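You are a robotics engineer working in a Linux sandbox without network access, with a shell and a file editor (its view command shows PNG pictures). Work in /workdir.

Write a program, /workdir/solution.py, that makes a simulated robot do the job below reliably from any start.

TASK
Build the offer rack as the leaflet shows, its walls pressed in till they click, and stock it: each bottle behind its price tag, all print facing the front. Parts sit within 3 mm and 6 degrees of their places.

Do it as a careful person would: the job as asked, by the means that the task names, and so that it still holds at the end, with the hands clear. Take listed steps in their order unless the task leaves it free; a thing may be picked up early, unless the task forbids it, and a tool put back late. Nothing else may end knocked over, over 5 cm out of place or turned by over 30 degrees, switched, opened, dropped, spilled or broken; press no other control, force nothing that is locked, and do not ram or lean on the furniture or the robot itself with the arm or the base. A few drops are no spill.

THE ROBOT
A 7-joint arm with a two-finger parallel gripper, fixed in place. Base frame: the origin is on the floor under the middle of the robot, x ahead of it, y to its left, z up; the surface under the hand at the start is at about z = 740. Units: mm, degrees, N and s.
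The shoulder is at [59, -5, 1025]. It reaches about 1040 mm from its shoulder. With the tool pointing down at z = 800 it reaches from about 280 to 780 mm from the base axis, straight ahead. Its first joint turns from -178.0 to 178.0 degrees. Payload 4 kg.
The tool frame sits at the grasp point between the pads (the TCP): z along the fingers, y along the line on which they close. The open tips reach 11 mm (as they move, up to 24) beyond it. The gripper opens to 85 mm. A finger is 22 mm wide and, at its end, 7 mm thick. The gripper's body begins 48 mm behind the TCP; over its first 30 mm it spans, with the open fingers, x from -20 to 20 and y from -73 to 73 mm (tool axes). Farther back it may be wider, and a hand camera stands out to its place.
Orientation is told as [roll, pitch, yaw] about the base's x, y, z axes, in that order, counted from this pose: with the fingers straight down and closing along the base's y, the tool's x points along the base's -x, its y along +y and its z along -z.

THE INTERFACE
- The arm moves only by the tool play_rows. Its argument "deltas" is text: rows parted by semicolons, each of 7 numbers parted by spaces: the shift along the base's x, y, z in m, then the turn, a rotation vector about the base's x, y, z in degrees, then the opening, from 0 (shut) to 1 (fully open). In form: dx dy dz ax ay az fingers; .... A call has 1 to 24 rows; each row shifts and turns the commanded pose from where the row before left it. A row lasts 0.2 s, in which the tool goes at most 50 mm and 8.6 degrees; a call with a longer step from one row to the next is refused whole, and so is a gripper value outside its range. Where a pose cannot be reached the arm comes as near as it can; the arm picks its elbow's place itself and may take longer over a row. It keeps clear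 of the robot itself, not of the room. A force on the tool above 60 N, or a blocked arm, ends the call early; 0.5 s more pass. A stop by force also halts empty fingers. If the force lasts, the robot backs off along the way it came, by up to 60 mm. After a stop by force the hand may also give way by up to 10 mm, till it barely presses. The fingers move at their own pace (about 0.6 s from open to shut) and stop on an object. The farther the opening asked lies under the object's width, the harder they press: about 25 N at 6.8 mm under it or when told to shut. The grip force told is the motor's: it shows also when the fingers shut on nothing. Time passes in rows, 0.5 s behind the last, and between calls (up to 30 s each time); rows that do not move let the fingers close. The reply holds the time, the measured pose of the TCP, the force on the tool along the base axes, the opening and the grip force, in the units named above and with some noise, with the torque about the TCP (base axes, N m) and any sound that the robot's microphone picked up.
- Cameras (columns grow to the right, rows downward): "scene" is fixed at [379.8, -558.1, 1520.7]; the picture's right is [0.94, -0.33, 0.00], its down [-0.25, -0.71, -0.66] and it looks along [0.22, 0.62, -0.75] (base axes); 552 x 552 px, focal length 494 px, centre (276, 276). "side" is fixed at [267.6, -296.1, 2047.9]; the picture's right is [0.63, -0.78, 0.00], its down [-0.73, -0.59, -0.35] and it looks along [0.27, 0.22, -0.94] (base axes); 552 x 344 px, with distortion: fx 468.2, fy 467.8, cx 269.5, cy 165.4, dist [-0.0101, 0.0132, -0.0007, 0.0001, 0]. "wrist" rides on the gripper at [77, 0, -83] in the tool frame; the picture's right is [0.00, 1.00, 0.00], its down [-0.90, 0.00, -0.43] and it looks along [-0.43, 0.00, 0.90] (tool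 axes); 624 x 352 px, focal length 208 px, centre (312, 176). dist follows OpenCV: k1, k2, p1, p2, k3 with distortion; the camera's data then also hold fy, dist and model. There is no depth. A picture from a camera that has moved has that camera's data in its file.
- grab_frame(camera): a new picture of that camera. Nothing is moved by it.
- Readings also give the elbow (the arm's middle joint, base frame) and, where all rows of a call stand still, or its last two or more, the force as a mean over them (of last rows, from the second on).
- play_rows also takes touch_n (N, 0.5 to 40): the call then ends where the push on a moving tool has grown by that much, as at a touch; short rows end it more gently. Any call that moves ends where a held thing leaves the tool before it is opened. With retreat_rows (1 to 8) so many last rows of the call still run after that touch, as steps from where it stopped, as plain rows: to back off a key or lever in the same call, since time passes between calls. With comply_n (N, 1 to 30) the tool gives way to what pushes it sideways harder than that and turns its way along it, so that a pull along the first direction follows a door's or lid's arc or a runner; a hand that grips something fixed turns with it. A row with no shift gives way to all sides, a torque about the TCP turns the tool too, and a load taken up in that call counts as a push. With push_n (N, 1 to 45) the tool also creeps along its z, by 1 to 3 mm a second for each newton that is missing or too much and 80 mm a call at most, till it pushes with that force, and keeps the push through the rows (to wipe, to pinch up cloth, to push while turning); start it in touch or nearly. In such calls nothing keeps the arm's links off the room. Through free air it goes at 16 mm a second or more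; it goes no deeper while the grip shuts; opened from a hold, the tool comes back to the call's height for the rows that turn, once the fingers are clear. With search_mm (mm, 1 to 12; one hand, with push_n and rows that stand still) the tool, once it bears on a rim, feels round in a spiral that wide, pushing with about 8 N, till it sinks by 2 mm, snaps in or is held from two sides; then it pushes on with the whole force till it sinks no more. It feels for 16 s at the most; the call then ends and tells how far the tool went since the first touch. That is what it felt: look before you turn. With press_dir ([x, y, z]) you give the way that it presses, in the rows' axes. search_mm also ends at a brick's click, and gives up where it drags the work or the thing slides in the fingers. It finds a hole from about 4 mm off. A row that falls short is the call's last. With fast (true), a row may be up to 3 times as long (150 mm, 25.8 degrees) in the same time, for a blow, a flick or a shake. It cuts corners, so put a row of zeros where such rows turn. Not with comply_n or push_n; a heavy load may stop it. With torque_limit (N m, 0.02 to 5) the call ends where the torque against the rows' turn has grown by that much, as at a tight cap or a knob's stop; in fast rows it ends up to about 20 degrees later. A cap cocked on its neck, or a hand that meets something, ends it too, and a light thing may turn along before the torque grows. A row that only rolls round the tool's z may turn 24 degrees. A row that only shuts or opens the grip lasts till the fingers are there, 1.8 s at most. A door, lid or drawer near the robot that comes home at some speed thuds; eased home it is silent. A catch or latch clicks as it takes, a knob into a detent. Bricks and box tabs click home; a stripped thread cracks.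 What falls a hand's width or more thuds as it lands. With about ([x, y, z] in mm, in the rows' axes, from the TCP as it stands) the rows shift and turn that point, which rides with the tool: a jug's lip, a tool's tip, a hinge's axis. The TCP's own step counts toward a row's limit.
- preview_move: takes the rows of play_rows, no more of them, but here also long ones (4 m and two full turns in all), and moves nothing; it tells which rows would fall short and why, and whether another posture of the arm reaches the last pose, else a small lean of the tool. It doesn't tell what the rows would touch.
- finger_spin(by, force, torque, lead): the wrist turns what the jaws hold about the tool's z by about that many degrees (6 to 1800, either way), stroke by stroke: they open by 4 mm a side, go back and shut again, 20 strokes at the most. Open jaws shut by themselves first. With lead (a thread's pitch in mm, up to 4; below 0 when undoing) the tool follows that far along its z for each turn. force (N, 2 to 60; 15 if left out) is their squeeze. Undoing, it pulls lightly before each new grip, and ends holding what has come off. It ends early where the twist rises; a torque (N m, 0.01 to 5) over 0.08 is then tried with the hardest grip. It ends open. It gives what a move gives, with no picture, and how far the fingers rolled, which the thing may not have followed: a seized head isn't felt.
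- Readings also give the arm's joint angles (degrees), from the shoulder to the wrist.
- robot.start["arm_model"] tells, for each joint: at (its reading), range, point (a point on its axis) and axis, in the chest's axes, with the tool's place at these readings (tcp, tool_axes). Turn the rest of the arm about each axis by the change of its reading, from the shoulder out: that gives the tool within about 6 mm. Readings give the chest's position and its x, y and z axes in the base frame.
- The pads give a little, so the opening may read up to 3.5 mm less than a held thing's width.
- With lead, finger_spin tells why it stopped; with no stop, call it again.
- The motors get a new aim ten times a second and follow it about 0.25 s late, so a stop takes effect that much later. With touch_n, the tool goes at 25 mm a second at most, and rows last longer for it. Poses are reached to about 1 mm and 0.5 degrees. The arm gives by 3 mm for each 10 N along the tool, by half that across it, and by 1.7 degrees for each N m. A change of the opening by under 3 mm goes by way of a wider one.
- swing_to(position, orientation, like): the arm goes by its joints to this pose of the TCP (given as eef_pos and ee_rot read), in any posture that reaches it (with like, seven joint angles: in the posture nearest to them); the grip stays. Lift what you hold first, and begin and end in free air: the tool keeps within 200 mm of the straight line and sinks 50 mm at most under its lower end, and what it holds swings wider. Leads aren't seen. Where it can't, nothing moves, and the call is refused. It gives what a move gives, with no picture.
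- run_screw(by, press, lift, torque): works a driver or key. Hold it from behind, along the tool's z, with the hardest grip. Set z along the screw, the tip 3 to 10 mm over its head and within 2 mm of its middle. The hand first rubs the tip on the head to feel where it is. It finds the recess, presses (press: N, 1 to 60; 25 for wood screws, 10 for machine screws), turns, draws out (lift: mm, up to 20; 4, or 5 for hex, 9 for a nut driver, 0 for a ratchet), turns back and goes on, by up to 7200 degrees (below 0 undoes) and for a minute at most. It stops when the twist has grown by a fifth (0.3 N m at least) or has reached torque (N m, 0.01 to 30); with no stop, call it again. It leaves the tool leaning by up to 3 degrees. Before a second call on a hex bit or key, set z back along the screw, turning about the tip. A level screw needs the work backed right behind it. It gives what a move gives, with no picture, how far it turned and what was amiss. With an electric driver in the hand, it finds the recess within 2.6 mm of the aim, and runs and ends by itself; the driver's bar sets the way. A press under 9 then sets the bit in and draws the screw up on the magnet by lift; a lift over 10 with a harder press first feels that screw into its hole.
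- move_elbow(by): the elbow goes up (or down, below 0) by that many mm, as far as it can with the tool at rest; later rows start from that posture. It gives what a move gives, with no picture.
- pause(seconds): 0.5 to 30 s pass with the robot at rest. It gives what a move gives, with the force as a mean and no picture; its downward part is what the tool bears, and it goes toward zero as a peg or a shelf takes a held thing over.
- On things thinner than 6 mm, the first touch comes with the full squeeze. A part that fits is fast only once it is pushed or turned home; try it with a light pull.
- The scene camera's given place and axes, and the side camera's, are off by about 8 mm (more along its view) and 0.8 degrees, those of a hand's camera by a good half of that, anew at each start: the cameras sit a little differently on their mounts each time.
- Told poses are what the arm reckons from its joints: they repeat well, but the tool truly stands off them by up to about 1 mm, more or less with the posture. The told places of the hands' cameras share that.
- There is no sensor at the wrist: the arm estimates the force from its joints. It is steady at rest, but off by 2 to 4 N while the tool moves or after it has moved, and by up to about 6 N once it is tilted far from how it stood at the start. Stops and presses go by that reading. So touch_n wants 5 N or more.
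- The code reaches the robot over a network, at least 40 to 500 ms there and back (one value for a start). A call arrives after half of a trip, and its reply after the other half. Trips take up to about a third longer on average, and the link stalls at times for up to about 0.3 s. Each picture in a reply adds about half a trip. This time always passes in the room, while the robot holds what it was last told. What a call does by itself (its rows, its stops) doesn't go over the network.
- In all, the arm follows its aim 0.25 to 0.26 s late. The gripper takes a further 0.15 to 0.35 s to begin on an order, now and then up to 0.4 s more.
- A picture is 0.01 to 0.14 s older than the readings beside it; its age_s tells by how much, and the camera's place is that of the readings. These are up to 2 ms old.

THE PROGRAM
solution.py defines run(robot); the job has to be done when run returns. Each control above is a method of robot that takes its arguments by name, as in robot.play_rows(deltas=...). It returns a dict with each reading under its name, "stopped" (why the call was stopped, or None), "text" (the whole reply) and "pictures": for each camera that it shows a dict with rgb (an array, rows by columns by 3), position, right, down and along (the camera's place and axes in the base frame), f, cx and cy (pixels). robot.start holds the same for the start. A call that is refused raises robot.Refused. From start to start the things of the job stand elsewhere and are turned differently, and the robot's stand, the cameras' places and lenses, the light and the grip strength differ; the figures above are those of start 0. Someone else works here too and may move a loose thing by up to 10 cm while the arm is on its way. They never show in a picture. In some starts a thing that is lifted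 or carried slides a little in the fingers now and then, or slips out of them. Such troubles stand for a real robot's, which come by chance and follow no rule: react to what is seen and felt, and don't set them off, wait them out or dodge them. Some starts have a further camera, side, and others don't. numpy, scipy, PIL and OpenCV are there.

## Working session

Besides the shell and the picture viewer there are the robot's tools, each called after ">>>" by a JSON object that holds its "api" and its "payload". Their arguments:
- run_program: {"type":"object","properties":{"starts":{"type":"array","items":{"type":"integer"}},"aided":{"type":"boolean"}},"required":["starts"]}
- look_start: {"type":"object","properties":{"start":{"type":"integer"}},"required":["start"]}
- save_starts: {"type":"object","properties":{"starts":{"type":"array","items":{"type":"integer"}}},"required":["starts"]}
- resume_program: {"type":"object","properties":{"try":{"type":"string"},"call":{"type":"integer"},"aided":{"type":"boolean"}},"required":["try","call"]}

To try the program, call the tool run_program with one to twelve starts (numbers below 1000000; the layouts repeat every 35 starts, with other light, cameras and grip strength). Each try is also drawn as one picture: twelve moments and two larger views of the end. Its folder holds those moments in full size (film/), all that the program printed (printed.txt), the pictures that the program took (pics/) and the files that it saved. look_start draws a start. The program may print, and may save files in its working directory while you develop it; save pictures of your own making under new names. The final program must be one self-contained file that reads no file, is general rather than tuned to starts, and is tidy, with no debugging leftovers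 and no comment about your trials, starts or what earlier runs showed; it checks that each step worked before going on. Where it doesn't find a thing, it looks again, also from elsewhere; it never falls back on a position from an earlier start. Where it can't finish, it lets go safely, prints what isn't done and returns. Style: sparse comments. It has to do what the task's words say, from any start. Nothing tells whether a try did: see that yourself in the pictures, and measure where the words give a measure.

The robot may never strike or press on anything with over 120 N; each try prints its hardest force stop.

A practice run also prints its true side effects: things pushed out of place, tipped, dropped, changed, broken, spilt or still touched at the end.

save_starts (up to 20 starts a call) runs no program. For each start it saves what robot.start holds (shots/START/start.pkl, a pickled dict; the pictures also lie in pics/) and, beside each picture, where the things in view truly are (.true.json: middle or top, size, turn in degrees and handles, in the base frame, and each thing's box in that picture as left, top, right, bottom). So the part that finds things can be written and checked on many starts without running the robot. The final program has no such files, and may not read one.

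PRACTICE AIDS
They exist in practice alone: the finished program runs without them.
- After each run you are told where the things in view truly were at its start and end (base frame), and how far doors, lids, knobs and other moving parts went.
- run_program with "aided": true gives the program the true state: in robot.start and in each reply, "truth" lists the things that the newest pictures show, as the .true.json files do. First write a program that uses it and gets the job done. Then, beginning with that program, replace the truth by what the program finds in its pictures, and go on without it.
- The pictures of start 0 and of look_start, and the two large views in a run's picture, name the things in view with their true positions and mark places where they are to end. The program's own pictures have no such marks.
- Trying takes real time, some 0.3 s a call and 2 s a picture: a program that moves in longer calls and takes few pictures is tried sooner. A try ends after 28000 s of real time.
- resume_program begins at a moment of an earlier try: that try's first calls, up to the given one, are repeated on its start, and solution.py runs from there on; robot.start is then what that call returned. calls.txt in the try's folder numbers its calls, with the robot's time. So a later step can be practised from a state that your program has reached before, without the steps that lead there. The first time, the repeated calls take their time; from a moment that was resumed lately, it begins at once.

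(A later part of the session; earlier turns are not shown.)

```bash
cd /workdir; cat src/e_plan.py
```

```text
# ---------------------------------------------------------------- planning

HOVER = 42.0
SAG = 14.0
FOOT_GAP = 24.0
JOINT_SWEEP = np.array([1, 1, 0.7, 0.7, 0.4, 0.4, 0.2])
DRAWN_IN = (13, 0, 88, 0, 79)
EASY_REACH = 560.0
HOPELESS = 40.0


def strain(tool, gap, obstacles, lift=HOVER):
    """How hard it is for the hand to come down to this pose (inf: it cannot)."""
    cost, _ = posture(tool, tool.raised(lift))
    if not np.isfinite(cost) or hand_bottom(tool, gap) < TABLE + 5 or hand_bottom(tool, gap, first=4) < TABLE + 16:
        return np.inf
    fingers, body = hand_clearance(tool, gap, obstacles), hand_clearance(tool, gap, obstacles, first=3)
    if fingers < 1 or body < 4:
        return np.inf
    return cost + 4 * max(0, 1 - fingers / 9) ** 2 + 12 * max(0, 1 - body / 24) ** 2


def backed(tool, by):
    return tool.shifted(-by * tool.R[:, 2])


def nearby(points, pose, radius=420):
    return points[np.hypot(*(points[:, :2] - pose.p[:2]).T) < radius]


@dataclass(frozen=True, eq=False)
class Pick:
    cost: float
    hold: Pose = None
    entry: Pose = None
    closing: Pose = None
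    gap: float = 0.0
    by_foot: bool = False


@dataclass(frozen=True, eq=False)
class Move:
    cost: float
    pick: Pick = None
    goal: Pose = None
    pedestal: Thing = None
    place: Pose = None
    nudge: bool = False
    stroke: np.ndarray = None


def tipped(pivot, angle):
    R = rot(0, angle)
    return Pose(pivot - R @ pivot, R)


def plan_pick(part, hold, obstacles):
    """A plate out of upright reach is met with a leaning hand and tipped into line with it."""
    shape, tool = part.shape, part.pose @ hold
    best = Pick(strain(tool, shape.open_gap, obstacles), hold, tool, tool, shape.open_gap)
    for aside in (0, -1.2, 1.2, -2.4, 2.4):
        if best.cost > 4 + aside ** 2:
            entry, gap = tool.shifted(aside * tool.R[:, 1]), shape.release_gap + 2
            best = min(best, Pick(strain(entry, gap, obstacles) + 2 + aside ** 2 / 2, hold, entry, entry, gap), key=COST)
    can_tip = part.upright and min(abs(part.pose.p[2] - TABLE - level) for level in (0, PLINTH_TOP)) < 5
    if best.cost <= 4 or isinstance(shape, Bottle) or not can_tip:
        return best
    toward = np.sign(part.pose.local(SHOULDER)[1])
    pinch = (shape.height - shape.bite / 2) * UP
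    for lean in (10, 18, 26, 34, 42, -10, -18, -26, -34):
        cost = 2.5 + (lean / 17) ** 2
        if cost >= best.cost:
            continue
        angle = -toward * lean
        entry = part.pose @ tipped(pinch, angle) @ hold
        gap = shape.thick + 15 + shape.bite * np.tan(np.radians(abs(lean)))
        cost += strain(entry, gap, obstacles)
        edge = np.array([0, -np.sign(angle) * shape.foot[1] / 2, 0])
        for pivot, extra in ((edge, 0), (pinch, 2)):
            if cost + extra < best.cost:
                leaning = part.pose @ tipped(pivot, angle)
                closing = leaning @ hold
                room = cKDTree(obstacles[obstacles[:, 2] > part.pose.p[2] + 1]).query(leaning.apply(shape.skin))[0].min()
                if room > 9 and np.isfinite(strain(closing, gap, obstacles)):
                    best = Pick(cost + extra, hold, entry, closing, gap)
    return best


def best_move(shape, part, goals, at_start, at_goal, shunned=()):
    """The cheapest direct move that is unlike the shunned ones; with no part, only the goal's end counts."""
    best = Move(np.inf)
    for (hold, cost), goal in product(holds(shape), goals):
        if cost >= best.cost:
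            break
        if not any(goal is move.goal and hold.near(move.pick.hold, np.inf, 35) for move in shunned):
            cost += strain(goal @ hold, shape.release_gap, at_goal, shape.lift)
            if cost < best.cost:
                pick = plan_pick(part, hold, at_start) if part else Pick(0, hold)
                best = min(best, Move(cost + pick.cost, pick, goal), key=COST)
    return best


def waiting_pose(world, shape, goal):
    """Where the hand arrives over the rack: a bottle a little before its place, clear of the header board."""
    front = -world.plinth.pose.R[:, 1] * (shape.lift > HOVER)
    poses = [goal.raised(shape.lift).shifted(distance * front) for distance in (22, 14, 7, 0)]
    return next((pose for pose in poses if posture(goal, pose)[0] < posture(goal)[0] + 6), poses[-1])


def low_move(world, part, goals, at_start, at_goal):
    """The easiest direct move, or one nearly as easy if only that lets the part be carried low."""
    moves = []
    for _ in range(6):
        moves.append(move := best_move(part.shape, part, goals, at_start, at_goal, moves))
        if move.cost >= moves[0].cost + 4:
            break
        start, goal = move.pick.closing, move.goal @ move.pick.hold
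        lifted, waiting = start.raised(HOVER), waiting_pose(world, part.shape, goal)
        route = Route(world, part.shape.width, part, move.pick.hold)
        if route.carry(lifted, posture(lifted, start)[1][0], waiting, posture(waiting, goal)[1][0]):
            return move
    return moves[0]


def failures(world, part, tool):
    """How often a pose like this one has failed to move the part."""
    return sum(np.linalg.norm(middle - part.middle) < 12 and backed(tool, 25).near(backed(other, 25), 15, 360)
               for middle, other in world.fumbles)


def picks(world, part):
    """The ways in which a part can be taken where it is, easiest first."""
    near, options = nearby(world.obstacles(part), part.pose), []
    for hold, cost in holds(part.shape):
        if (part.pose @ hold).R[2, 2] < -0.4:
            pick = plan_pick(part, hold, near)
            options.append(replace(pick, cost=cost + pick.cost))
    for hold, cost in part.shape.foot_holds() if isinstance(part.shape, Plate) else ():
        tool = part.pose @ hold
        if tool.R[2, 2] < -0.5:
            options.append(Pick(cost + strain(tool.raised(4), FOOT_GAP, near), hold, tool, tool, FOOT_GAP, True))
    options = [replace(pick, cost=pick.cost + 9 * failures(world, part, pick.entry))
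               for pick in options if np.isfinite(pick.cost)]
    return sorted((pick for pick in options if part.upright or np.isfinite(posture(backed(pick.entry, HOVER))[0])), key=COST)


def free_spots(world, part):
    """Bare places on the table with room for the part, some way apart, easiest to reach first."""
    spots = world.bare_table(part.shape.radius + 6)
    spots = spots[cKDTree(world.obstacles(part)[:, :2]).query(spots)[0] > part.shape.radius + 12]
    spots = spots[np.argsort(abs(np.hypot(*spots.T) - EASY_REACH) + 0.6 * np.hypot(*(spots - part.pose.p[:2]).T))]
    while len(spots):
        yield spots[0]
        spots = spots[np.hypot(*(spots - spots[0]).T) > 45]


def rest_for(world, part, hold, then=None, drawback=lambda spot: 0):
    """The cost and pose of standing a part in this hold on the table, to be taken by the hold `then`."""
    shape, obstacles, best = part.shape, world.obstacles(part), (np.inf, None)
    spots = ((drawback(spot), spot) for spot in free_spots(world, part))
    for k, (extra, spot) in enumerate(islice((option for option in spots if np.isfinite(option[0])), 35)):
        near = nearby(obstacles, flat(*spot, 0))
        for rest in (flat(*spot, yaw) for yaw in range(0, 360, 20)):
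            cost = extra + strain(rest @ hold, shape.open_gap, near)
            if then and cost < best[0]:
                cost += strain(rest @ then, shape.open_gap, near)
            if cost < best[0] and world.in_working_space(backed(rest @ hold, HAND).p):
                best = cost, rest
        if best[0] < 0.4 * (k + 1):
            break
    return best


def perch(world, part, hold, bottle, spot):
    """The cost and pose of standing a plate that is held by its foot on the cap of a bottle at this spot."""
    near, best = nearby(world.obstacles(part, bottle), flat(*spot, 0)), (np.inf, None)
    above_cap = cKDTree(near[near[:, 2] > TABLE + Bottle.height + 3])
    x = hold.apply(tip_reach(FOOT) * UP)[0]
    for yaw in range(0, 360, 10):
        rest = flat(*spot, yaw, TABLE + Bottle.height) @ flat(np.sign(x) * BESIDE_CAP - x, 0, 0, 0)
        level = rest @ hold
        cost = posture(level, level.raised(30), backed(level, 40))[0]
        if cost < best[0] and world.in_working_space(backed(level, HAND).p):
            room = min(hand_clearance(level, FOOT_GAP, near), hand_clearance(backed(level, 40), FOOT_GAP, near),
                       above_cap.query(rest.apply(part.shape.skin))[0].min())
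            cost += 12 * max(0, 1 - room / 24) ** 2
            if room > 5 and cost < best[0]:
                best = cost, rest
    return best


def plan_standing(world, part, then=None, **options):
    """Stand a part on bare table. A lying plate is held by its foot, so it goes onto a cap, with room for a level hand."""
    best, tilts = Move(np.inf), set()
    for pick in picks(world, part):
        tilt = round(pick.hold.R[2, 0], 1)
        if pick.by_foot and pick.cost < best.cost:
            for bottle in world.pedestals:
                cost, rest = perch(world, part, pick.hold, bottle, bottle.pose.p[:2])
                best = min(best, Move(pick.cost + cost, pick, rest, bottle), key=COST)
        elif pick.cost < best.cost and tilt not in tilts and len(tilts) < 5:
            tilts.add(tilt)
            cost, rest = rest_for(world, part, pick.hold, then, **options)
            best = min(best, Move(pick.cost + cost, pick, rest), key=COST)
    return best


def pulls(world, part):
    """Shifts that crowd a lying part no more than it is, those into the open first. Crosswise, a bottle rolls a little way."""
    skin, obstacles, rolls = part.skin[::2], world.obstacles(part), isinstance(part.shape, Bottle)
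    level = (obstacles[:, 2] > skin[:, 2].min() + 3) & (obstacles[:, 2] < skin[:, 2].max() + 14)
    others, table = cKDTree(obstacles[level, :2]), cKDTree(world.bare_table(20))
    crowd, off_table = (others.query(skin[:, :2])[0] < 7).sum(), table.query(part.middle[:2])[0]
    options = []
    for heading in range(0, 360, 90 if rolls else 20):
        across = rolls and heading % 180 > 0
        for distance in range(10, 21 if across else 250, 10):
            shift = rot(2, bearing(part.pose.R[:, 2]) + heading) @ (distance, 0, 0)
            gaps, middle = others.query((skin + shift)[:, :2])[0], (part.middle + shift)[:2]
            if (gaps < 7).sum() > 1.2 * crowd or table.query(middle)[0] > max(off_table, 10):
                break
            if distance % (20 if across else 40) == 0:
                cost = distance / 80 + abs(np.hypot(*middle) - EASY_REACH) / 70 - min(gaps.min(), 60) / 20
                options.append((cost, shift, across))
    return [option[1:] for option in sorted(options, key=FIRST)]


def presses(part):
    """Poses in which the shut fingertips hover just over a lying part, each with a measure of how poor it is."""
    shape = part.shape
    spots = product((0, -0.5, 0.5) if shape.clicks else (0,), (0.5, 0.3, 0.7))
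    for (x, z), lean, heading, roll in product(spots, (0, 22, 42), range(0, 360, 45), (0, 90, 180, 270)):
        if lean or not roll:
            R = rot(2, bearing(part.pose.R[:, 2]) + heading) @ rot(1, lean) @ rot(2, roll) @ TOOL_DOWN
            top = part.pose.apply(np.array([x * shape.radius, 0, z * shape.height])) + (shape.width / 2 + 10) * UP
            tool = Pose(top - tip_reach(0) * R[:, 2], R)
            yield tool.raised(top[2] - hand_bottom(tool, 0)), (lean / 25) ** 2 + abs(x) + 3 * abs(z - 0.5)


def plan_drag(world, part):
    """Pull a lying part along under the shut fingertips, if possible to where it is easily taken."""
    here, near, best = part.pose, nearby(world.obstacles(part), part.pose, 600), Move(np.inf)
    tools = [(cost + strain(tool, 0, near) + 6 * failures(world, part, tool), tool) for tool, cost in presses(part)]
    tools = [option for option in sorted(tools, key=FIRST)[:30] if np.isfinite(option[0])]
    for rank, (shift, rolls) in enumerate(pulls(world, part)[:16] if tools else ()):
        if rank / 2 + tools[0][0] >= best.cost:
            break
        lead, stroke = -shift / 2 * rolls, shift * (1 + rolls)
        cost, tool = min(((cost + sum(strain(tool.shifted(lead + share * stroke), 0, near) for share in (0.3, 0.6, 1))
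                           + posture(tool.shifted(lead), tool.shifted(lead + stroke))[0], tool)
                          for cost, tool in tools), key=FIRST)
        part.pose = here.shifted(shift)
        cost = (cost + rank) / 2 + min([pick.cost for pick in picks(world, part)] + [HOPELESS])
        best = min(best, Move(cost, Pick(0, entry=tool.shifted(lead)), part.pose, stroke=stroke), key=COST)
        part.pose = here
    return best


def plan_move(world, part, place):
    """Straight to the place, or first to where it can be taken in a better hold."""
    shape, obstacles = part.shape, world.obstacles(part)
    almost = world.place_near(part, 13, 20)
    goals = [world.plinth.pose @ way for way in ([almost] if almost else ways(shape, place))]
    at_start, at_goal = nearby(obstacles, part.pose), nearby(obstacles, goals[0])
    if part.upright or almost:
        move = best_move(shape, part, goals, at_start, at_goal) if almost else low_move(world, part, goals, at_start, at_goal)
        move = replace(move, place=move.goal and world.plinth.pose.inverse() @ move.goal, nudge=bool(almost))
        if move.cost < 6 or almost and move.pick:
            return move
    put = best_move(shape, None, goals, None, at_goal)
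    stand = plan_standing(world, part, put.pick and put.pick.hold)
    if part.upright:
        return min(move, replace(stand, cost=stand.cost + put.cost + 5), key=COST)
    if min((pick.cost for pick in picks(world, part)), default=np.inf) < 9:
        return stand
    drag = plan_drag(world, part)
    return drag if drag.cost + 4 < stand.cost else stand


def clearings(world, part):
    """Other things whose move may let the hand get on with this part, each with the planner of that move."""
    outline = cKDTree(part.skin[:, :2])

    def gap(thing):
        return outline.query(thing.skin[:, :2])[0].min()

    def crowding(spot):
        return 0 if outline.query(spot)[0] > 175 else np.inf

    for pick in [pick for pick in picks(world, part) if pick.by_foot][:1]:
        for bottle in world.pedestals:
            yield bottle, partial(plan_standing, world, bottle,
                                  drawback=lambda spot: crowding(spot) + perch(world, part, pick.hold, bottle, spot)[0])
    for thing in sorted(world.loose, key=gap):
        if thing is not part and gap(thing) < 110:
            planner = partial(plan_standing, drawback=crowding) if thing.upright else plan_drag
            yield thing, partial(planner, world, thing)


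def placing_costs(world, plinth):
    """How hard each step is with the plinth at this pose."""
    around = nearby(world.obstacles(world.plinth, *world.seated), plinth)
    rack = plinth.apply(PLINTH.skin)
    for shape, place in STEPS:
        if not world.part_at(place):
            yield best_move(shape, None, ways(shape, plinth @ place), None, np.vstack([around, rack])).cost
        rack = np.vstack([rack, (plinth @ place).apply(shape.skin)])


def plinth_holds(world):
    """Holds with one fingertip in the middle pocket and one in a side pocket, or on a wall."""
    if not world.seated:
        for x, flip, tilt in product((-29.5, 29.5), (90, 270), (0, 10, -10)):
            R = rot(0, tilt) @ rot(2, flip) @ TOOL_DOWN
            tip = np.array([x, 7.5, PLINTH_TOP - 6.5 + 11 * abs(R[1, 2])])
            yield Pose(tip - tip_reach(46) * R[:, 2], R), 51.5, 46, (tilt / 10) ** 2
    for wall in world.seated:
        if wall.shape in (FENCE, DIVIDER):
            for hold, cost in holds(wall.shape)[:30]:
                yield wall.place @ hold, wall.shape.open_gap, wall.shape.thick, cost


def plan_shift(world):
    """(hold, gap, width, pose) to slide the plinth to if some place is beyond reach, else None."""
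    here = world.plinth.pose
    if max(placing_costs(world, here), default=0) < 11:
        return None
    obstacles = world.obstacles(world.plinth, *world.seated)
    tree, table = cKDTree(obstacles[:, :2]), cKDTree(world.bare_table(4))
    room = min(14.0, tree.query(here.apply(PLINTH.skin)[:, :2])[0].min() - 1)
    inward = bearing(SHOULDER - here.p)
    grips = list(plinth_holds(world))
    for reach in (44, 75, 110):
        best = (np.inf, None)
        for heading, turn in product((0, 35, -35, 65, -65), (0, 22, -22)):
            step = np.r_[rot(2, inward + heading) @ (reach, 0, 0), 0, 0, turn]
            way = np.vstack([here.stepped(step * t).apply(PLINTH.skin)[:, :2] for t in (0.3, 0.6, 1)])
            there = here.stepped(step)
            outline = there.apply(PLINTH.skin)
            fresh = box_distance_each(here.local(outline)) > 15
            if tree.query(way)[0].min() < room or table.query(outline[fresh, :2])[0].max(initial=0) > 18:
                continue
            grip_cost, grip = min(
                ((cost + strain(here @ hold, gap, obstacles) + strain(there @ hold, gap, obstacles),
                  (hold, gap, width)) for hold, gap, width, cost in grips),
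                key=FIRST, default=(np.inf, None))
            total = grip_cost + abs(turn) / 8
            for cost in placing_costs(world, there):
                total += cost if cost < 11 else np.inf
                if total >= best[0]:
                    break
            if total < best[0]:
                best = (total, grip + (there,))
        if best[1]:
            return best[1]
    return None


def box_distance_each(points):
    return np.hypot(*np.maximum(abs(points[:, :2]) - np.divide(PLINTH.size, 2), 0).T)


def sight(tool, points, normals, blockers):
    """How well the wrist camera sees each of these points of a surface."""
    camera = tool @ CAMERA
    x, y, depth = camera.local(points).T
    clear = (abs(x) < 1.3 * depth) & (-0.75 * depth < y) & (y < 0.08 * depth)
    for thing in blockers:
        eye = thing.pose.local(camera.p)
        rays = thing.pose.local(points) - eye
        for solid in thing.shape.solids:
            clear &= solid.hit(eye, rays) > 0.98
    return clear * np.maximum(dot(normals, unit(camera.p - points)), 0) * np.minimum(200 / depth, 1.1) ** 2


def viewpoints(world, thing, near):
    """Free poses, if possible like the pose `near`, of which each adds most to what is seen of the thing."""
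    shape, obstacles = thing.shape, nearby(world.obstacles(), thing.pose, 600)
    points, areas, paints = (part[:150] for part in shape.patches)
    weights = np.ones(len(points))
    if isinstance(shape, Bottle) and world.over_rack(thing.middle):
        weights += 6 * (paints == shape.colour) * (points[:, 2] < 55) * (points[:, 1] < -14)
    points, normals = thing.pose.apply(points), unit(areas) @ thing.pose.R.T
    blockers = [other for other in world.others(thing)
                if np.linalg.norm(other.middle - thing.middle) < 170 + other.shape.radius]
    q_near = posture(near)[1][0]
    outward = rot(2, bearing(thing.middle))
    level = rot(2, bearing(-near.R[:, 0])) @ TOOL_DOWN
    leans = [outward @ rot(1, lean) @ outward.T for lean in (0, -22, 18)]
    turns = [near.R] + [lean @ rot(2, turn) @ level for lean in leans for turn in range(0, 360, 45)]
    offsets = (35, 75, 110), (35, -75, 110), (25, 120, 90), (25, -120, 90), (35, 0, 120), (-15, 60, 130), (-15, -60, 130)
    options = []
    for R, offset, further in product(turns, offsets, (0, 65)):
        tool = Pose(thing.middle - R @ np.add(offset, (0, 0, further + max(0, shape.height / 2 - 35))), R)
        q, cost = postures(tool)
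        options.append(((cost + abs(q - q_near) @ JOINT_SWEEP / 25).min(), tool))
    options.sort(key=FIRST)
    free = ((cost, tool) for cost, tool in options if cost < 16 and hand_bottom(tool, 85) > TABLE + 50
            and hand_clearance(tool, 85, obstacles) > 22)
    options = [(cost, tool, sight(tool, points, normals, blockers)) for cost, tool in islice(free, 120)]
    seen = np.zeros(len(points))
    while options:
        gains = [np.average(np.sqrt(seen + more), weights=weights) - 0.022 * cost for cost, _, more in options]
        _, tool, more = options[np.argmax(gains)]
        seen += more
        options = [option for option in options if np.linalg.norm((option[1] @ CAMERA).p - (tool @ CAMERA).p) > 70]
        yield tool


class Route:
    """Finds a clear way for the hand and what it holds, with room for that to sag in the fingers."""

    def __init__(self, world, gap, part=None, hold=None):
        self.obstacles, self.table, self.gap, self.part = world.obstacles(part), world.table, gap, part
        self.tree = cKDTree(self.obstacles)
        self.load = np.zeros((0, 3))
        if part:
            skin = part.shape.skin
            self.load = hold.local(np.vstack([skin, skin[skin[:, 2] < 12] - SAG * UP]))[::3]

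    def danger(self, tool):
        """How bad it would be to lose the part here: the higher, the farther it goes, and maybe off the table."""
        height, inland = self.bottom(tool) - TABLE + SAG, self.table.shape.inland(tool.apply(self.load.mean(0)))
        spread = 55 + 0.1 * height if isinstance(self.part.shape, Bottle) else 18 + 0.2 * height
        return height / HOVER + 25 * np.exp(min(-inland / spread, 0.7))

    def bottom(self, tool):
        return tool.apply(self.load)[:, 2].min(initial=hand_bottom(tool, self.gap))

    def clearance(self, tool):
        load = self.tree.query(tool.apply(self.load), distance_upper_bound=60)[0].min(initial=60)
        return min(load, hand_clearance(tool, self.gap, self.obstacles), self.bottom(tool) - TABLE)

    def clear(self, tools, margin):
        """The margin holds throughout, save where an end of the way is itself tighter."""
        run = np.cumsum([0] + [np.linalg.norm(a.p - b.p) for a, b in zip(tools, tools[1:])])
        need = np.minimum(0.6 * self.clearance(tools[0]) + 0.15 * np.maximum(run - 40, 0), margin)
        need = np.minimum(0.6 * self.clearance(tools[-1]) + 0.15 * np.maximum(run[-1] - run - 40, 0), need)
        coarse_first = sorted(range(len(tools)), key=lambda k: -(k & -k))
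        return all(self.clearance(tools[k]) >= need[k] for k in coarse_first)

    def line_clear(self, a, b, margin=12):
        step = a.step_to(b)
        samples = int(np.linalg.norm(step[:3]) / 12 + np.linalg.norm(step[3:]) / 5) + 2
        return self.clear([a.stepped(step * t) for t in np.linspace(0, 1, samples)], margin)

    def exits(self, tool):
        """Ways from this pose into open air, shortest first; each is a list of poses."""
        frame = 38 * rot(2, bearing(tool.p - SHOULDER))
        tight, limit = min(14.0, 0.85 * self.clearance(tool)), np.nan_to_num(posture(tool)[0], posinf=8) + 7
        lean = np.cross(tool.R[:, 2], -UP)
        order = count()
        queue, seen = [(0.0, next(order), (0, 0, 0, 0), [])], set()
        while queue and len(seen) < 900:
            cost, _, cell, way = heappop(queue)
            if cell in seen:
                continue
            pose = tool.stepped(np.r_[frame @ cell[:3], 8 * cell[3] * unit(lean)])
            if way and (posture(*way[1:][-1:], pose)[0] > limit or self.clearance(pose) < tight):
                seen.add(cell)
                continue
            if way and not self.line_clear(way[-1], pose):
                continue
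            seen.add(cell)
            way = way + [pose]
            if self.bottom(pose) > TABLE + 108 and self.clearance(pose) > 16:
                yield way
            for step in product((-1, 0, 1), (-1, 0, 1), (0, 1), range(1 + (8 * cell[3] + 5 < tool.lean))):
                length = np.hypot(*step[:2]) + 0.35 * step[2] + 1.5 * step[3]
                heappush(queue, (cost + length, next(order), tuple(np.add(cell, step)), way))

    def shortened(self, way):
        far = next((k for k in range(len(way) - 1, 1, -1) if self.line_clear(way[0], way[k])), 1)
        return way[:1] + (self.shortened(way[far:]) if len(way) > 1 else [])

    def lifts(self, tools, shifts):
        """By how much each tool, at each shift, must rise to pass over all. Near the way's ends less margin will do."""
        top = np.zeros(GROUND.shape[:2], np.float32)
        np.maximum.at(top, cells_under(self.obstacles), self.obstacles[:, 2])
        discs = (cv2.getStructuringElement(cv2.MORPH_ELLIPSE, (2 * n + 1,) * 2) for n in (1, 2, 3, 4))
        floors = np.array([cv2.dilate(top, disc) + len(disc) * CELL / 2 for disc in discs]).clip(TABLE + HOVER - SAG)
        ends = [(end.p, 0.8 * self.clearance(end)) for end in (tools[0], tools[-1])]
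        body = np.vstack([self.load, hand_points(self.gap)])
        for tool in tools:
            margin = np.min([tight + 0.15 * np.hypot(*(tool.p + shifts - p)[:, :2].T) for p, tight in ends], 0)
            points = tool.apply(body) + shifts[:, None]
            grade = np.clip(margin // CELL - 1, 0, 3).astype(int)[:, None]
            yield (floors[(grade, *cells_under(points))] - points[..., 2]).max(1)

    def skim(self, spine, awkward):
        """The risk and the poses of a way beside this one that keeps low, round things rather than over them."""
        start, goal = spine[0], spine[-1]
        shifts = np.arange(-6, 7)[:, None] * 26 * unit(np.cross(UP, goal.p - start.p))
        first, last = (0, 6), (len(spine) - 1, 6)
        lifts = np.array(list(self.lifts(spine, shifts)))
        lifts[first] = lifts[last] = 0
        limit = min(max(awkward(start), awkward(goal)), 12) + 5
        queue, ways = [(0.0, first, None)], {None: []}
        while queue and last not in ways:
            cost, cell, before = heappop(queue)
            if cell in ways:
                continue
            pose = spine[cell[0]].shifted(shifts[cell[1]]).raised(lifts[cell])
            way = ways[before] + [pose]
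            z = max(pose.p[2] for pose in way[-2:])
            if any(awkward(pose.raised(z - pose.p[2]) if z > pose.p[2] + 2 else pose) > limit for pose in way[-2:]):
                continue
            ways[cell] = way
            risk = self.danger(pose)
            for step in (1, -1), (1, 0), (1, 1), (0, -1), (0, 1):
                to = cell[0] + step[0], cell[1] + step[1]
                if to[0] < len(spine) and 0 <= to[1] < len(shifts):
                    climb = abs(spine[to[0]].p[2] + lifts[to] - pose.p[2])
                    heappush(queue, (cost + risk * np.hypot(*step) + climb / 12, to, cell))
        if last in ways:
            heights = maximum_filter1d([pose.p[2] for pose in ways[last]], 3)
            way = [start, *(pose.raised(z - pose.p[2]) for pose, z in zip(ways[last], heights)), goal]
            if all(awkward(b) < limit + 3 and self.line_clear(a, b) for a, b in pairwise(way)):
                return cost, way[1:]
        return np.inf, None

    def carry(self, start, q_start, goal, q_goal):
        """A low way for the held part, with the wrist turning early or late; or None."""
        def awkward(pose):
            """Rows leave the elbow to the robot, so the way must suit it upright."""
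            return postures(pose)[1][len(SWIVELS) * (q_start[5] < 0)]

        spines = []
        for share in (0.05, 0.45, 0.9):
            turned = np.r_[(q_start + share * (q_goal - q_start))[:6], q_goal[6]]
            qs = *sweep(q_start, turned)[1:], *sweep(turned, q_goal)[1:-1]
            spines.append([start, *(forward(q)[0] for q in qs), goal])
        return min((self.skim(spine, awkward) for spine in spines), key=FIRST)[1]

    def swing_clear(self, qa, qb):
        tools = [forward(q)[0] for q in sweep(qa, qb)]
        return min(map(self.bottom, tools)) > TABLE + 100 and self.clear(tools, 32)

    def find(self, start, q_start, goal, q_goal):
        """(poses to rise by, joint angles to swing through, poses to come down by), as low as is safe."""
        outs, ins = self.exits(start), self.exits(goal)
        out, into = next(outs, None), next(ins, None)
        for height in (0, 140, 175, 210, 245, 280):
            while out and self.bottom(out[-1]) < TABLE + height:
                out = next(outs, None)
            while into and self.bottom(into[-1]) < TABLE + height:
                into = next(ins, None)
            if not out or not into:
                break
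            path = [nearest_posture(out[-1], q_start) if out[1:] else q_start, nearest_posture(into[-1], q_goal)]
            if self.swing_clear(*path):
                return self.shortened(out), path, self.shortened(into)[::-1]
        ends = [self.draw_in(start, q_start), self.draw_in(goal, q_goal)]
        if None in ends or not self.swing_clear(ends[0][2], ends[1][2]):
            return None
        return ends[0][0], [*ends[0][1:], *ends[1][:0:-1]], ends[1][0][::-1]

    def draw_in(self, tool, like):
        """A way out and on to a posture high up near the robot."""
        for way in islice(self.exits(tool), 150):
            q = nearest_posture(way[-1], like) if way[1:] else like
            hub = np.r_[q[0], DRAWN_IN, q[6]]
            if self.swing_clear(q, hub):
                return self.shortened(way), q, hub
        return None


def sweep(qa, qb):
    return np.linspace(qa, qb, int(abs(qb - qa) @ JOINT_SWEEP / 2.5) + 3)


def nearest_posture(tool, like):
    q, cost = postures(tool)
    return q[np.argmin(abs(q - like).sum(1) + np.where(np.isfinite(cost), cost, 1e4))]
```

```bash
cd /workdir; cat src/g_job.py
```

```text
# ---------------------------------------------------------------- the job

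# Survey poses: distance and bearing from the base, height, turn about the tool, outward tilt.
SURVEY = ((450, 17, 1060, -28, 0), (450, 48, 1060, -28, 0), (450, -14, 1060, -28, 0),
          (690, -6, 1070, 180, 12), (690, 18, 1070, 180, 12), (690, 42, 1070, 180, 12))
WIDER_SURVEY = ((600, 60, 1060, -90, 0), (600, 32, 1060, -90, 0), (600, 4, 1060, -90, 0),
                (520, -28, 1060, -90, 0), (400, 0, 1040, 180, -8), (400, 38, 1040, 180, -8))
TRIES = 44


def survey_pose(distance, heading, height, turn, tilt):
    return Pose(rot(2, heading) @ (distance, 0, height), rot(2, heading) @ rot(1, -tilt) @ rot(2, turn) @ TOOL_DOWN)


def poses_over_plinth(world):
    """The plinth seen with the hand turned four ways tells how the camera sits on its mount."""
    middle = world.plinth.pose.p
    frame, route = flat(*middle[:2], bearing(middle)), Route(world, 85)
    for turn, x, y in ((180, -40, -50), (90, 0, -10), (-90, -80, 20), (-25, -30, 60)):
        poses = (frame @ Pose(np.array([x - tilt, y, height]), rot(1, -tilt) @ rot(2, turn) @ TOOL_DOWN)
                 for height, tilt in product((170, 215, 260), (8, 25, -10)))
        yield from islice((pose for pose in poses if posture(pose)[0] < 4 and route.clearance(pose) > 30), 1)


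class Job:
    def __init__(self, robot):
        self.robot, self.arm, self.world = robot, Arm(robot), World()
        self.lost, self.calibrated, self.doubts, self.alarms = True, False, [], []
        self.tries, self.placings, self.misses = Counter(), Counter(), defaultdict(lambda: np.zeros(3))

    def travel(self, goal, then=None):
        self.arm.travel(goal, self.world, then)

    # ------------------------------------------------------------ looking

    def look(self):
        picture = self.robot.grab_frame(camera="wrist")["pictures"]["wrist"]
        return self.world.view(picture, self.arm.pose, self.arm.opening)

    def views_from(self, poses):
        for pose in poses:
            try:
                self.travel(pose)
            except Mishap:
                continue
            self.arm.grip(85)
            yield self.look()

    def survey(self):
        """Find everything from high up, and from further places if something is missing."""
        world = self.world
        views = self.doubts + list(self.views_from(survey_pose(*place) for place in SURVEY))
        if not views or world.find_all(views):
            views += self.views_from(survey_pose(*place) for place in WIDER_SURVEY)
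            if not views or PLINTH in world.find_all(views):
                raise Mishap("the plinth was not found")
        if not self.calibrated:
            views += self.views_from(poses_over_plinth(world))
            world.calibrate(views)
            world.find_all(views)
            self.calibrated = True

    def confirm(self, views, thing):
        """Measure the thing afresh, and make sure that nothing else in sight has been moved."""
        world = self.world
        gone = world.vanished(views[-1:], self.arm.part)
        if world.over_rack(thing.middle) and not world.track_rack(views):
            gone.append(world.plinth)
        if thing is not world.plinth and not world.track(views, thing):
            gone.append(thing)
        for lost in gone:
            # An alarm that two surveys have not borne out is not heeded again.
            if sum(shape is lost.shape and np.linalg.norm(point - lost.middle) < 10 for shape, point in self.alarms) < 2:
                self.alarms.append((lost.shape, lost.middle))
                self.doubts = self.doubts[-1:] + views[-1:] * (self.arm.part is None)
                raise Mishap(f"the {lost.shape.name} is not where it was")

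    def examine(self, thing, near):
        """Measure a thing from two sides, a fallen or dim one from three, and from more till a label has been read."""
        views = []
        for view in self.views_from(islice(viewpoints(self.world, thing, near), 5)):
            views.append(view)
            if len(views) >= (2 if thing.upright and not self.world.in_shade(thing) else 3):
                self.confirm(views, thing)
                if self.world.turn_by_label(views, thing):
                    break
        return views

    # ------------------------------------------------------------ handling

    def take(self, part, pick, views):
        """Close the fingers on the part."""
        arm, planned = self.arm, part.pose
        away = UP if part.upright else -pick.entry.R[:, 2]
        arm.grip(pick.gap)
        self.travel(pick.entry.shifted(HOVER * away), pick.closing)
        self.confirm(views + [self.look()], part)
        entry, closing = (part.pose @ planned.inverse() @ pose for pose in (pick.entry, pick.closing))
        if not arm.near(entry.shifted(HOVER * away), 8, 10):
            raise Mishap(f"the {part.shape.name} has shifted")
        self.doubts = []
        arm.go(entry.shifted(HOVER * away))
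        stages, force = ((15, -5), 5) if pick.by_foot else ((15, 0), 9)
        if arm.approach(entry, stages, force, away) > 5:
            arm.withdraw(HOVER, away)
            raise Mishap(f"the fingers met something above the {part.shape.name}")
        if pick.closing is not pick.entry:
            arm.slide(closing, 6)
        width = FOOT if pick.by_foot else part.shape.width
        arm.grip(min(width + 7, pick.gap))
        arm.grip(0)
        if not arm.holding(width):
            arm.grip(pick.gap)
            arm.withdraw(HOVER, away)
            self.world.blanks += [part.middle] * (part.upright and not self.world.over_rack(part.middle))
            raise Mishap(f"the fingers missed the {part.shape.name}")
        hold = pick.hold @ Pose(closing.local(arm.pose.p) * (1, 0, 1), np.eye(3))
        arm.part, arm.hold, arm.width, arm.origin, part.askew = part, hold, width, part.pose, False

    def let_go(self, pose, gap, away=UP):
        arm = self.arm
        arm.part.pose, arm.part = pose, None
        arm.grip(gap)
        arm.withdraw(HOVER, away)

    def stand(self, rest, pedestal=None):
        """Stand the held part on the table or on a bottle's cap."""
        arm, world = self.arm, self.world
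        goal = rest @ arm.hold
        self.travel(goal.raised(30 if pedestal else HOVER), goal)
        if arm.approach(goal, (22, -35), 5) > arm.part.shape.bite + 2:
            world.clutter = np.vstack([world.clutter, rest.apply(arm.part.shape.skin)])
            arm.withdraw(20)
            raise Mishap(f"something is in the way of the {arm.part.shape.name}")
        self.let_go(rest, arm.width + 13, -goal.R[:, 2] if pedestal else UP)

    def drag(self, part, move):
        """Press on a lying part with the shut fingers and pull it along."""
        arm, touch = self.arm, move.pick.entry
        arm.grip(0)
        self.travel(touch.raised(HOVER), touch)
        self.doubts = []
        arm.approach(touch, (10, -25), 5)
        arm.slide(arm.aim.shifted(move.stroke), 7, push_n=8, press_dir=[0, 0, -1])
        arm.aim, part.pose = arm.pose, move.goal
        arm.withdraw(HOVER)

    def carry_to(self, place):
        """Bring the held part over its place in the rack."""
        arm, world, shape = self.arm, self.world, self.arm.part.shape
        goal = world.plinth.pose @ place @ arm.hold
        self.travel(waiting_pose(world, shape, goal), goal)
        self.confirm([self.look()], world.plinth)
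        arm.go((world.plinth.pose @ place @ arm.hold).raised(shape.lift))

    def put(self, place):
        """Lower the held part into its place and let go of it there."""
        arm, part = self.arm, self.arm.part
        shape, pose = part.shape, self.world.plinth.pose @ place
        goal = pose @ arm.hold
        arm.clicked = False
        if isinstance(shape, Bottle):
            home = arm.approach(goal, (22, 6, -12), 6) < shape.bite + 1
        else:
            home = self.insert(goal, shape)
        if not home:
            arm.slide(goal.raised(shape.lift + SAG), 8)
            raise Mishap(f"the {shape.name} did not go into its place")
        self.let_go(pose, shape.release_gap)
        part.place = place if shape.clicks else None

    def insert(self, goal, shape):
        """Feel a foot into its pocket, and press a wall till it clicks; False if it does not go home."""
        arm, too_high = self.arm, FOOT + SAG + 5
        if shape is DIVIDER:
            # Its end must miss the top of the fence, so it keeps a little towards the header board.
            behind = goal.shifted(self.world.plinth.pose.R[:, 1])
            height = arm.approach(behind, (FOOT + 34, FOOT + 16), 7)
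            goal = height > too_high and self.dab(behind, height) or goal
        height = arm.approach(goal, (FOOT + 16, FOOT + 3, -6), 7)
        if arm.clicked or height > too_high:
            return arm.clicked
        within = height < FOOT / 2
        if not within and shape is HEADER:
            within = bool(self.dab(goal, height))
        if not (within or arm.clicked):
            within = "sank" in arm.press(14 if shape.clicks else 9, search_mm=4) or arm.pose.p[2] - goal.p[2] < FOOT / 2
        if not shape.clicks or arm.clicked:
            return within or arm.clicked
        for force in (14, 20, 26) if within else ():
            if not arm.clicked:
                arm.press(force)
        arm.press(2)
        return arm.clicked or arm.resists_pull()

    def dab(self, goal, rim):
        """The point near the aim at which the wall gets past the rim, or None. Rubbed about, it would only tilt."""
        arm = self.arm
        for radius, heading in product((1.8, 3.4), (90, 270, 0, 180, 45, 225, 135, 315)):
            spot = goal.shifted(self.world.plinth.pose.R @ rot(2, heading) @ (radius, 0, 0))
            arm.slide(goal.raised(rim + 7), 4)
            if arm.approach(spot, (rim + 5, rim - 14), 7) < rim - 4.5 or arm.clicked:
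                return spot
        return None

    def put_away(self):
        """Free the hand: stand the part on bare table, or else put it back, or else down right here."""
        arm = self.arm
        for last_resort in (False, False, True):
            try:
                if arm.part:
                    self.stand(not last_resort and rest_for(self.world, arm.part, arm.hold)[1] or arm.origin)
            except Exception as mishap:
                print(mishap)
        if arm.part:
            arm.approach(arm.aim, (-400,), 5)
            self.let_go(arm.part.pose, arm.width + 13)

    def shift_plinth(self):
        """Slide the plinth nearer if some place on it is beyond the arm."""
        arm, world = self.arm, self.world
        shift = plan_shift(world)
        if shift is None:
            return
        hold, gap, width, there = shift
        arm.grip(gap)
        self.travel((world.plinth.pose @ hold).raised(75), world.plinth.pose @ hold)
        self.confirm([self.look()], world.plinth)
        grip = world.plinth.pose @ hold
        arm.go(grip.raised(30))
        if arm.approach(grip, (12, 0), 8) < 3:
            arm.grip(0)
            if arm.holding(width):
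                arm.slide(there @ hold, 5)
                world.move_rack(there)
            arm.grip(gap)
        arm.withdraw(75)
        self.confirm([self.look()], world.plinth)

    # ------------------------------------------------------------ the steps

    def choose(self, shape, place):
        """The part to work on, and the hand's likely pose at it. One that is under way comes first."""
        world = self.world
        parts = [thing for thing in world.loose if thing.shape is shape]
        if not parts:
            self.tries[shape, place] += TRIES // 5
            raise Mishap(f"no {shape.name} was found")
        for part in parts:
            if world.over_rack(part.middle) or part.pose.p[2] > TABLE + 60:
                return part, self.arm.aim
        move, part = min(((plan_move(world, part, place), part) for part in parts), key=lambda option: option[0].cost)
        return part, move.pick.entry if move.pick else self.arm.aim

    def accept(self, part, placings):
        """Take a tag or bottle as done if it is seen in its place. Each correction allows it a little more."""
        if isinstance(part.shape, Bottle):
            part.place = self.world.place_near(part, min(1.6 + 0.12 * placings, 2.8), min(2.6 + 0.35 * placings, 5.4))
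        elif not part.shape.clicks:
            part.place = self.world.place_near(part, 4, 8)
        return part.place

    def perform(self, part, move, views):
        arm, world = self.arm, self.world
        if not move.pick:
            self.doubts = views
            raise Mishap(f"the {part.shape.name} cannot be reached")
        world.fumbles.append((part.middle, move.pick.entry))
        if move.stroke is not None:
            return self.drag(part, move)
        self.take(part, move.pick, views)
        world.fumbles.clear()
        if not move.nudge:
            arm.withdraw(HOVER)
            if not move.place:
                return self.stand(move.goal, move.pedestal)
            self.carry_to(move.place)
        elif not arm.resists_pull():
            arm.slide((world.plinth.pose @ move.place @ arm.hold).raised(max(6, part.pose.p[2] - move.goal.p[2])), 2, touch_n=8)
        self.put(move.place)

    def advance(self, shape, place):
        """Bring a part one move nearer to this place, or else clear the way for it."""
        world = self.world
        part, near = self.choose(shape, place)
        views = self.examine(part, near)
        if views and self.accept(part, self.placings[place]):
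            return
        move = plan_move(world, part, place)
        if views and not move.pick and self.accept(part, TRIES):
            return
        if move.pedestal:
            self.examine(move.pedestal, move.pick.entry)
            move = plan_move(world, part, place)
        for thing, plan in clearings(world, part) if move.cost >= HOPELESS else ():
            if (clearing := plan()).cost < HOPELESS:
                views = self.examine(thing, clearing.pick.entry)
                return self.perform(thing, plan(), views)
        if move.nudge and move.pick and isinstance(shape, Bottle):
            if self.placings[place] > 1:
                self.misses[place] += 0.7 * (world.plinth.pose.local(part.pose.p) - move.place.p) * (1, 1, 0)
            move = replace(move, place=move.place.shifted(-self.misses[place].clip(-2, 2)))
        self.perform(part, move, views)
        self.placings[place] += bool(move.place)

    def recover(self):
        """Free the hand and find everything again."""
        if self.world.things:
            self.put_away()
            self.arm.withdraw(25)
        self.survey()
        self.lost = False
        if all(thing.upright and not self.world.over_rack(thing.middle) for thing in self.world.loose):
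            self.shift_plinth()

    def open_steps(self):
        return [(shape, place) for shape, place in STEPS if not self.world.part_at(place)]

    def complete(self):
        """Work through the open steps in their order; False if one of them will not succeed."""
        while steps := self.open_steps():
            self.tries[steps[0]] += 1
            if self.tries[steps[0]] > TRIES:
                return False
            try:
                self.recover() if self.lost else self.advance(*steps[0])
            except Exception as mishap:
                print(mishap)
                self.lost = True
        return True

    def check(self, place):
        """Look at a tag or bottle once more, and take it as loose again if it has been put out of place."""
        part = self.world.part_at(place)
        try:
            self.examine(part, self.arm.aim)
            self.accept(part, self.placings[place] + 5)
        except Exception as mishap:
            print(mishap)
            part.place, self.lost = None, True

    def run(self):
        for shape, place in STEPS:
            if self.complete() and not shape.clicks:
                self.check(place)
        self.complete()
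        try:
            self.put_away()
            self.travel(survey_pose(*SURVEY[0]))
        except Exception as mishap:
            print(mishap)
        missing = [shape.name for shape, _ in self.open_steps()]
        print("Not in place: " + ", ".join(missing) if missing else "The rack is built and stocked.")


def run(robot):
    Job(robot).run()
```

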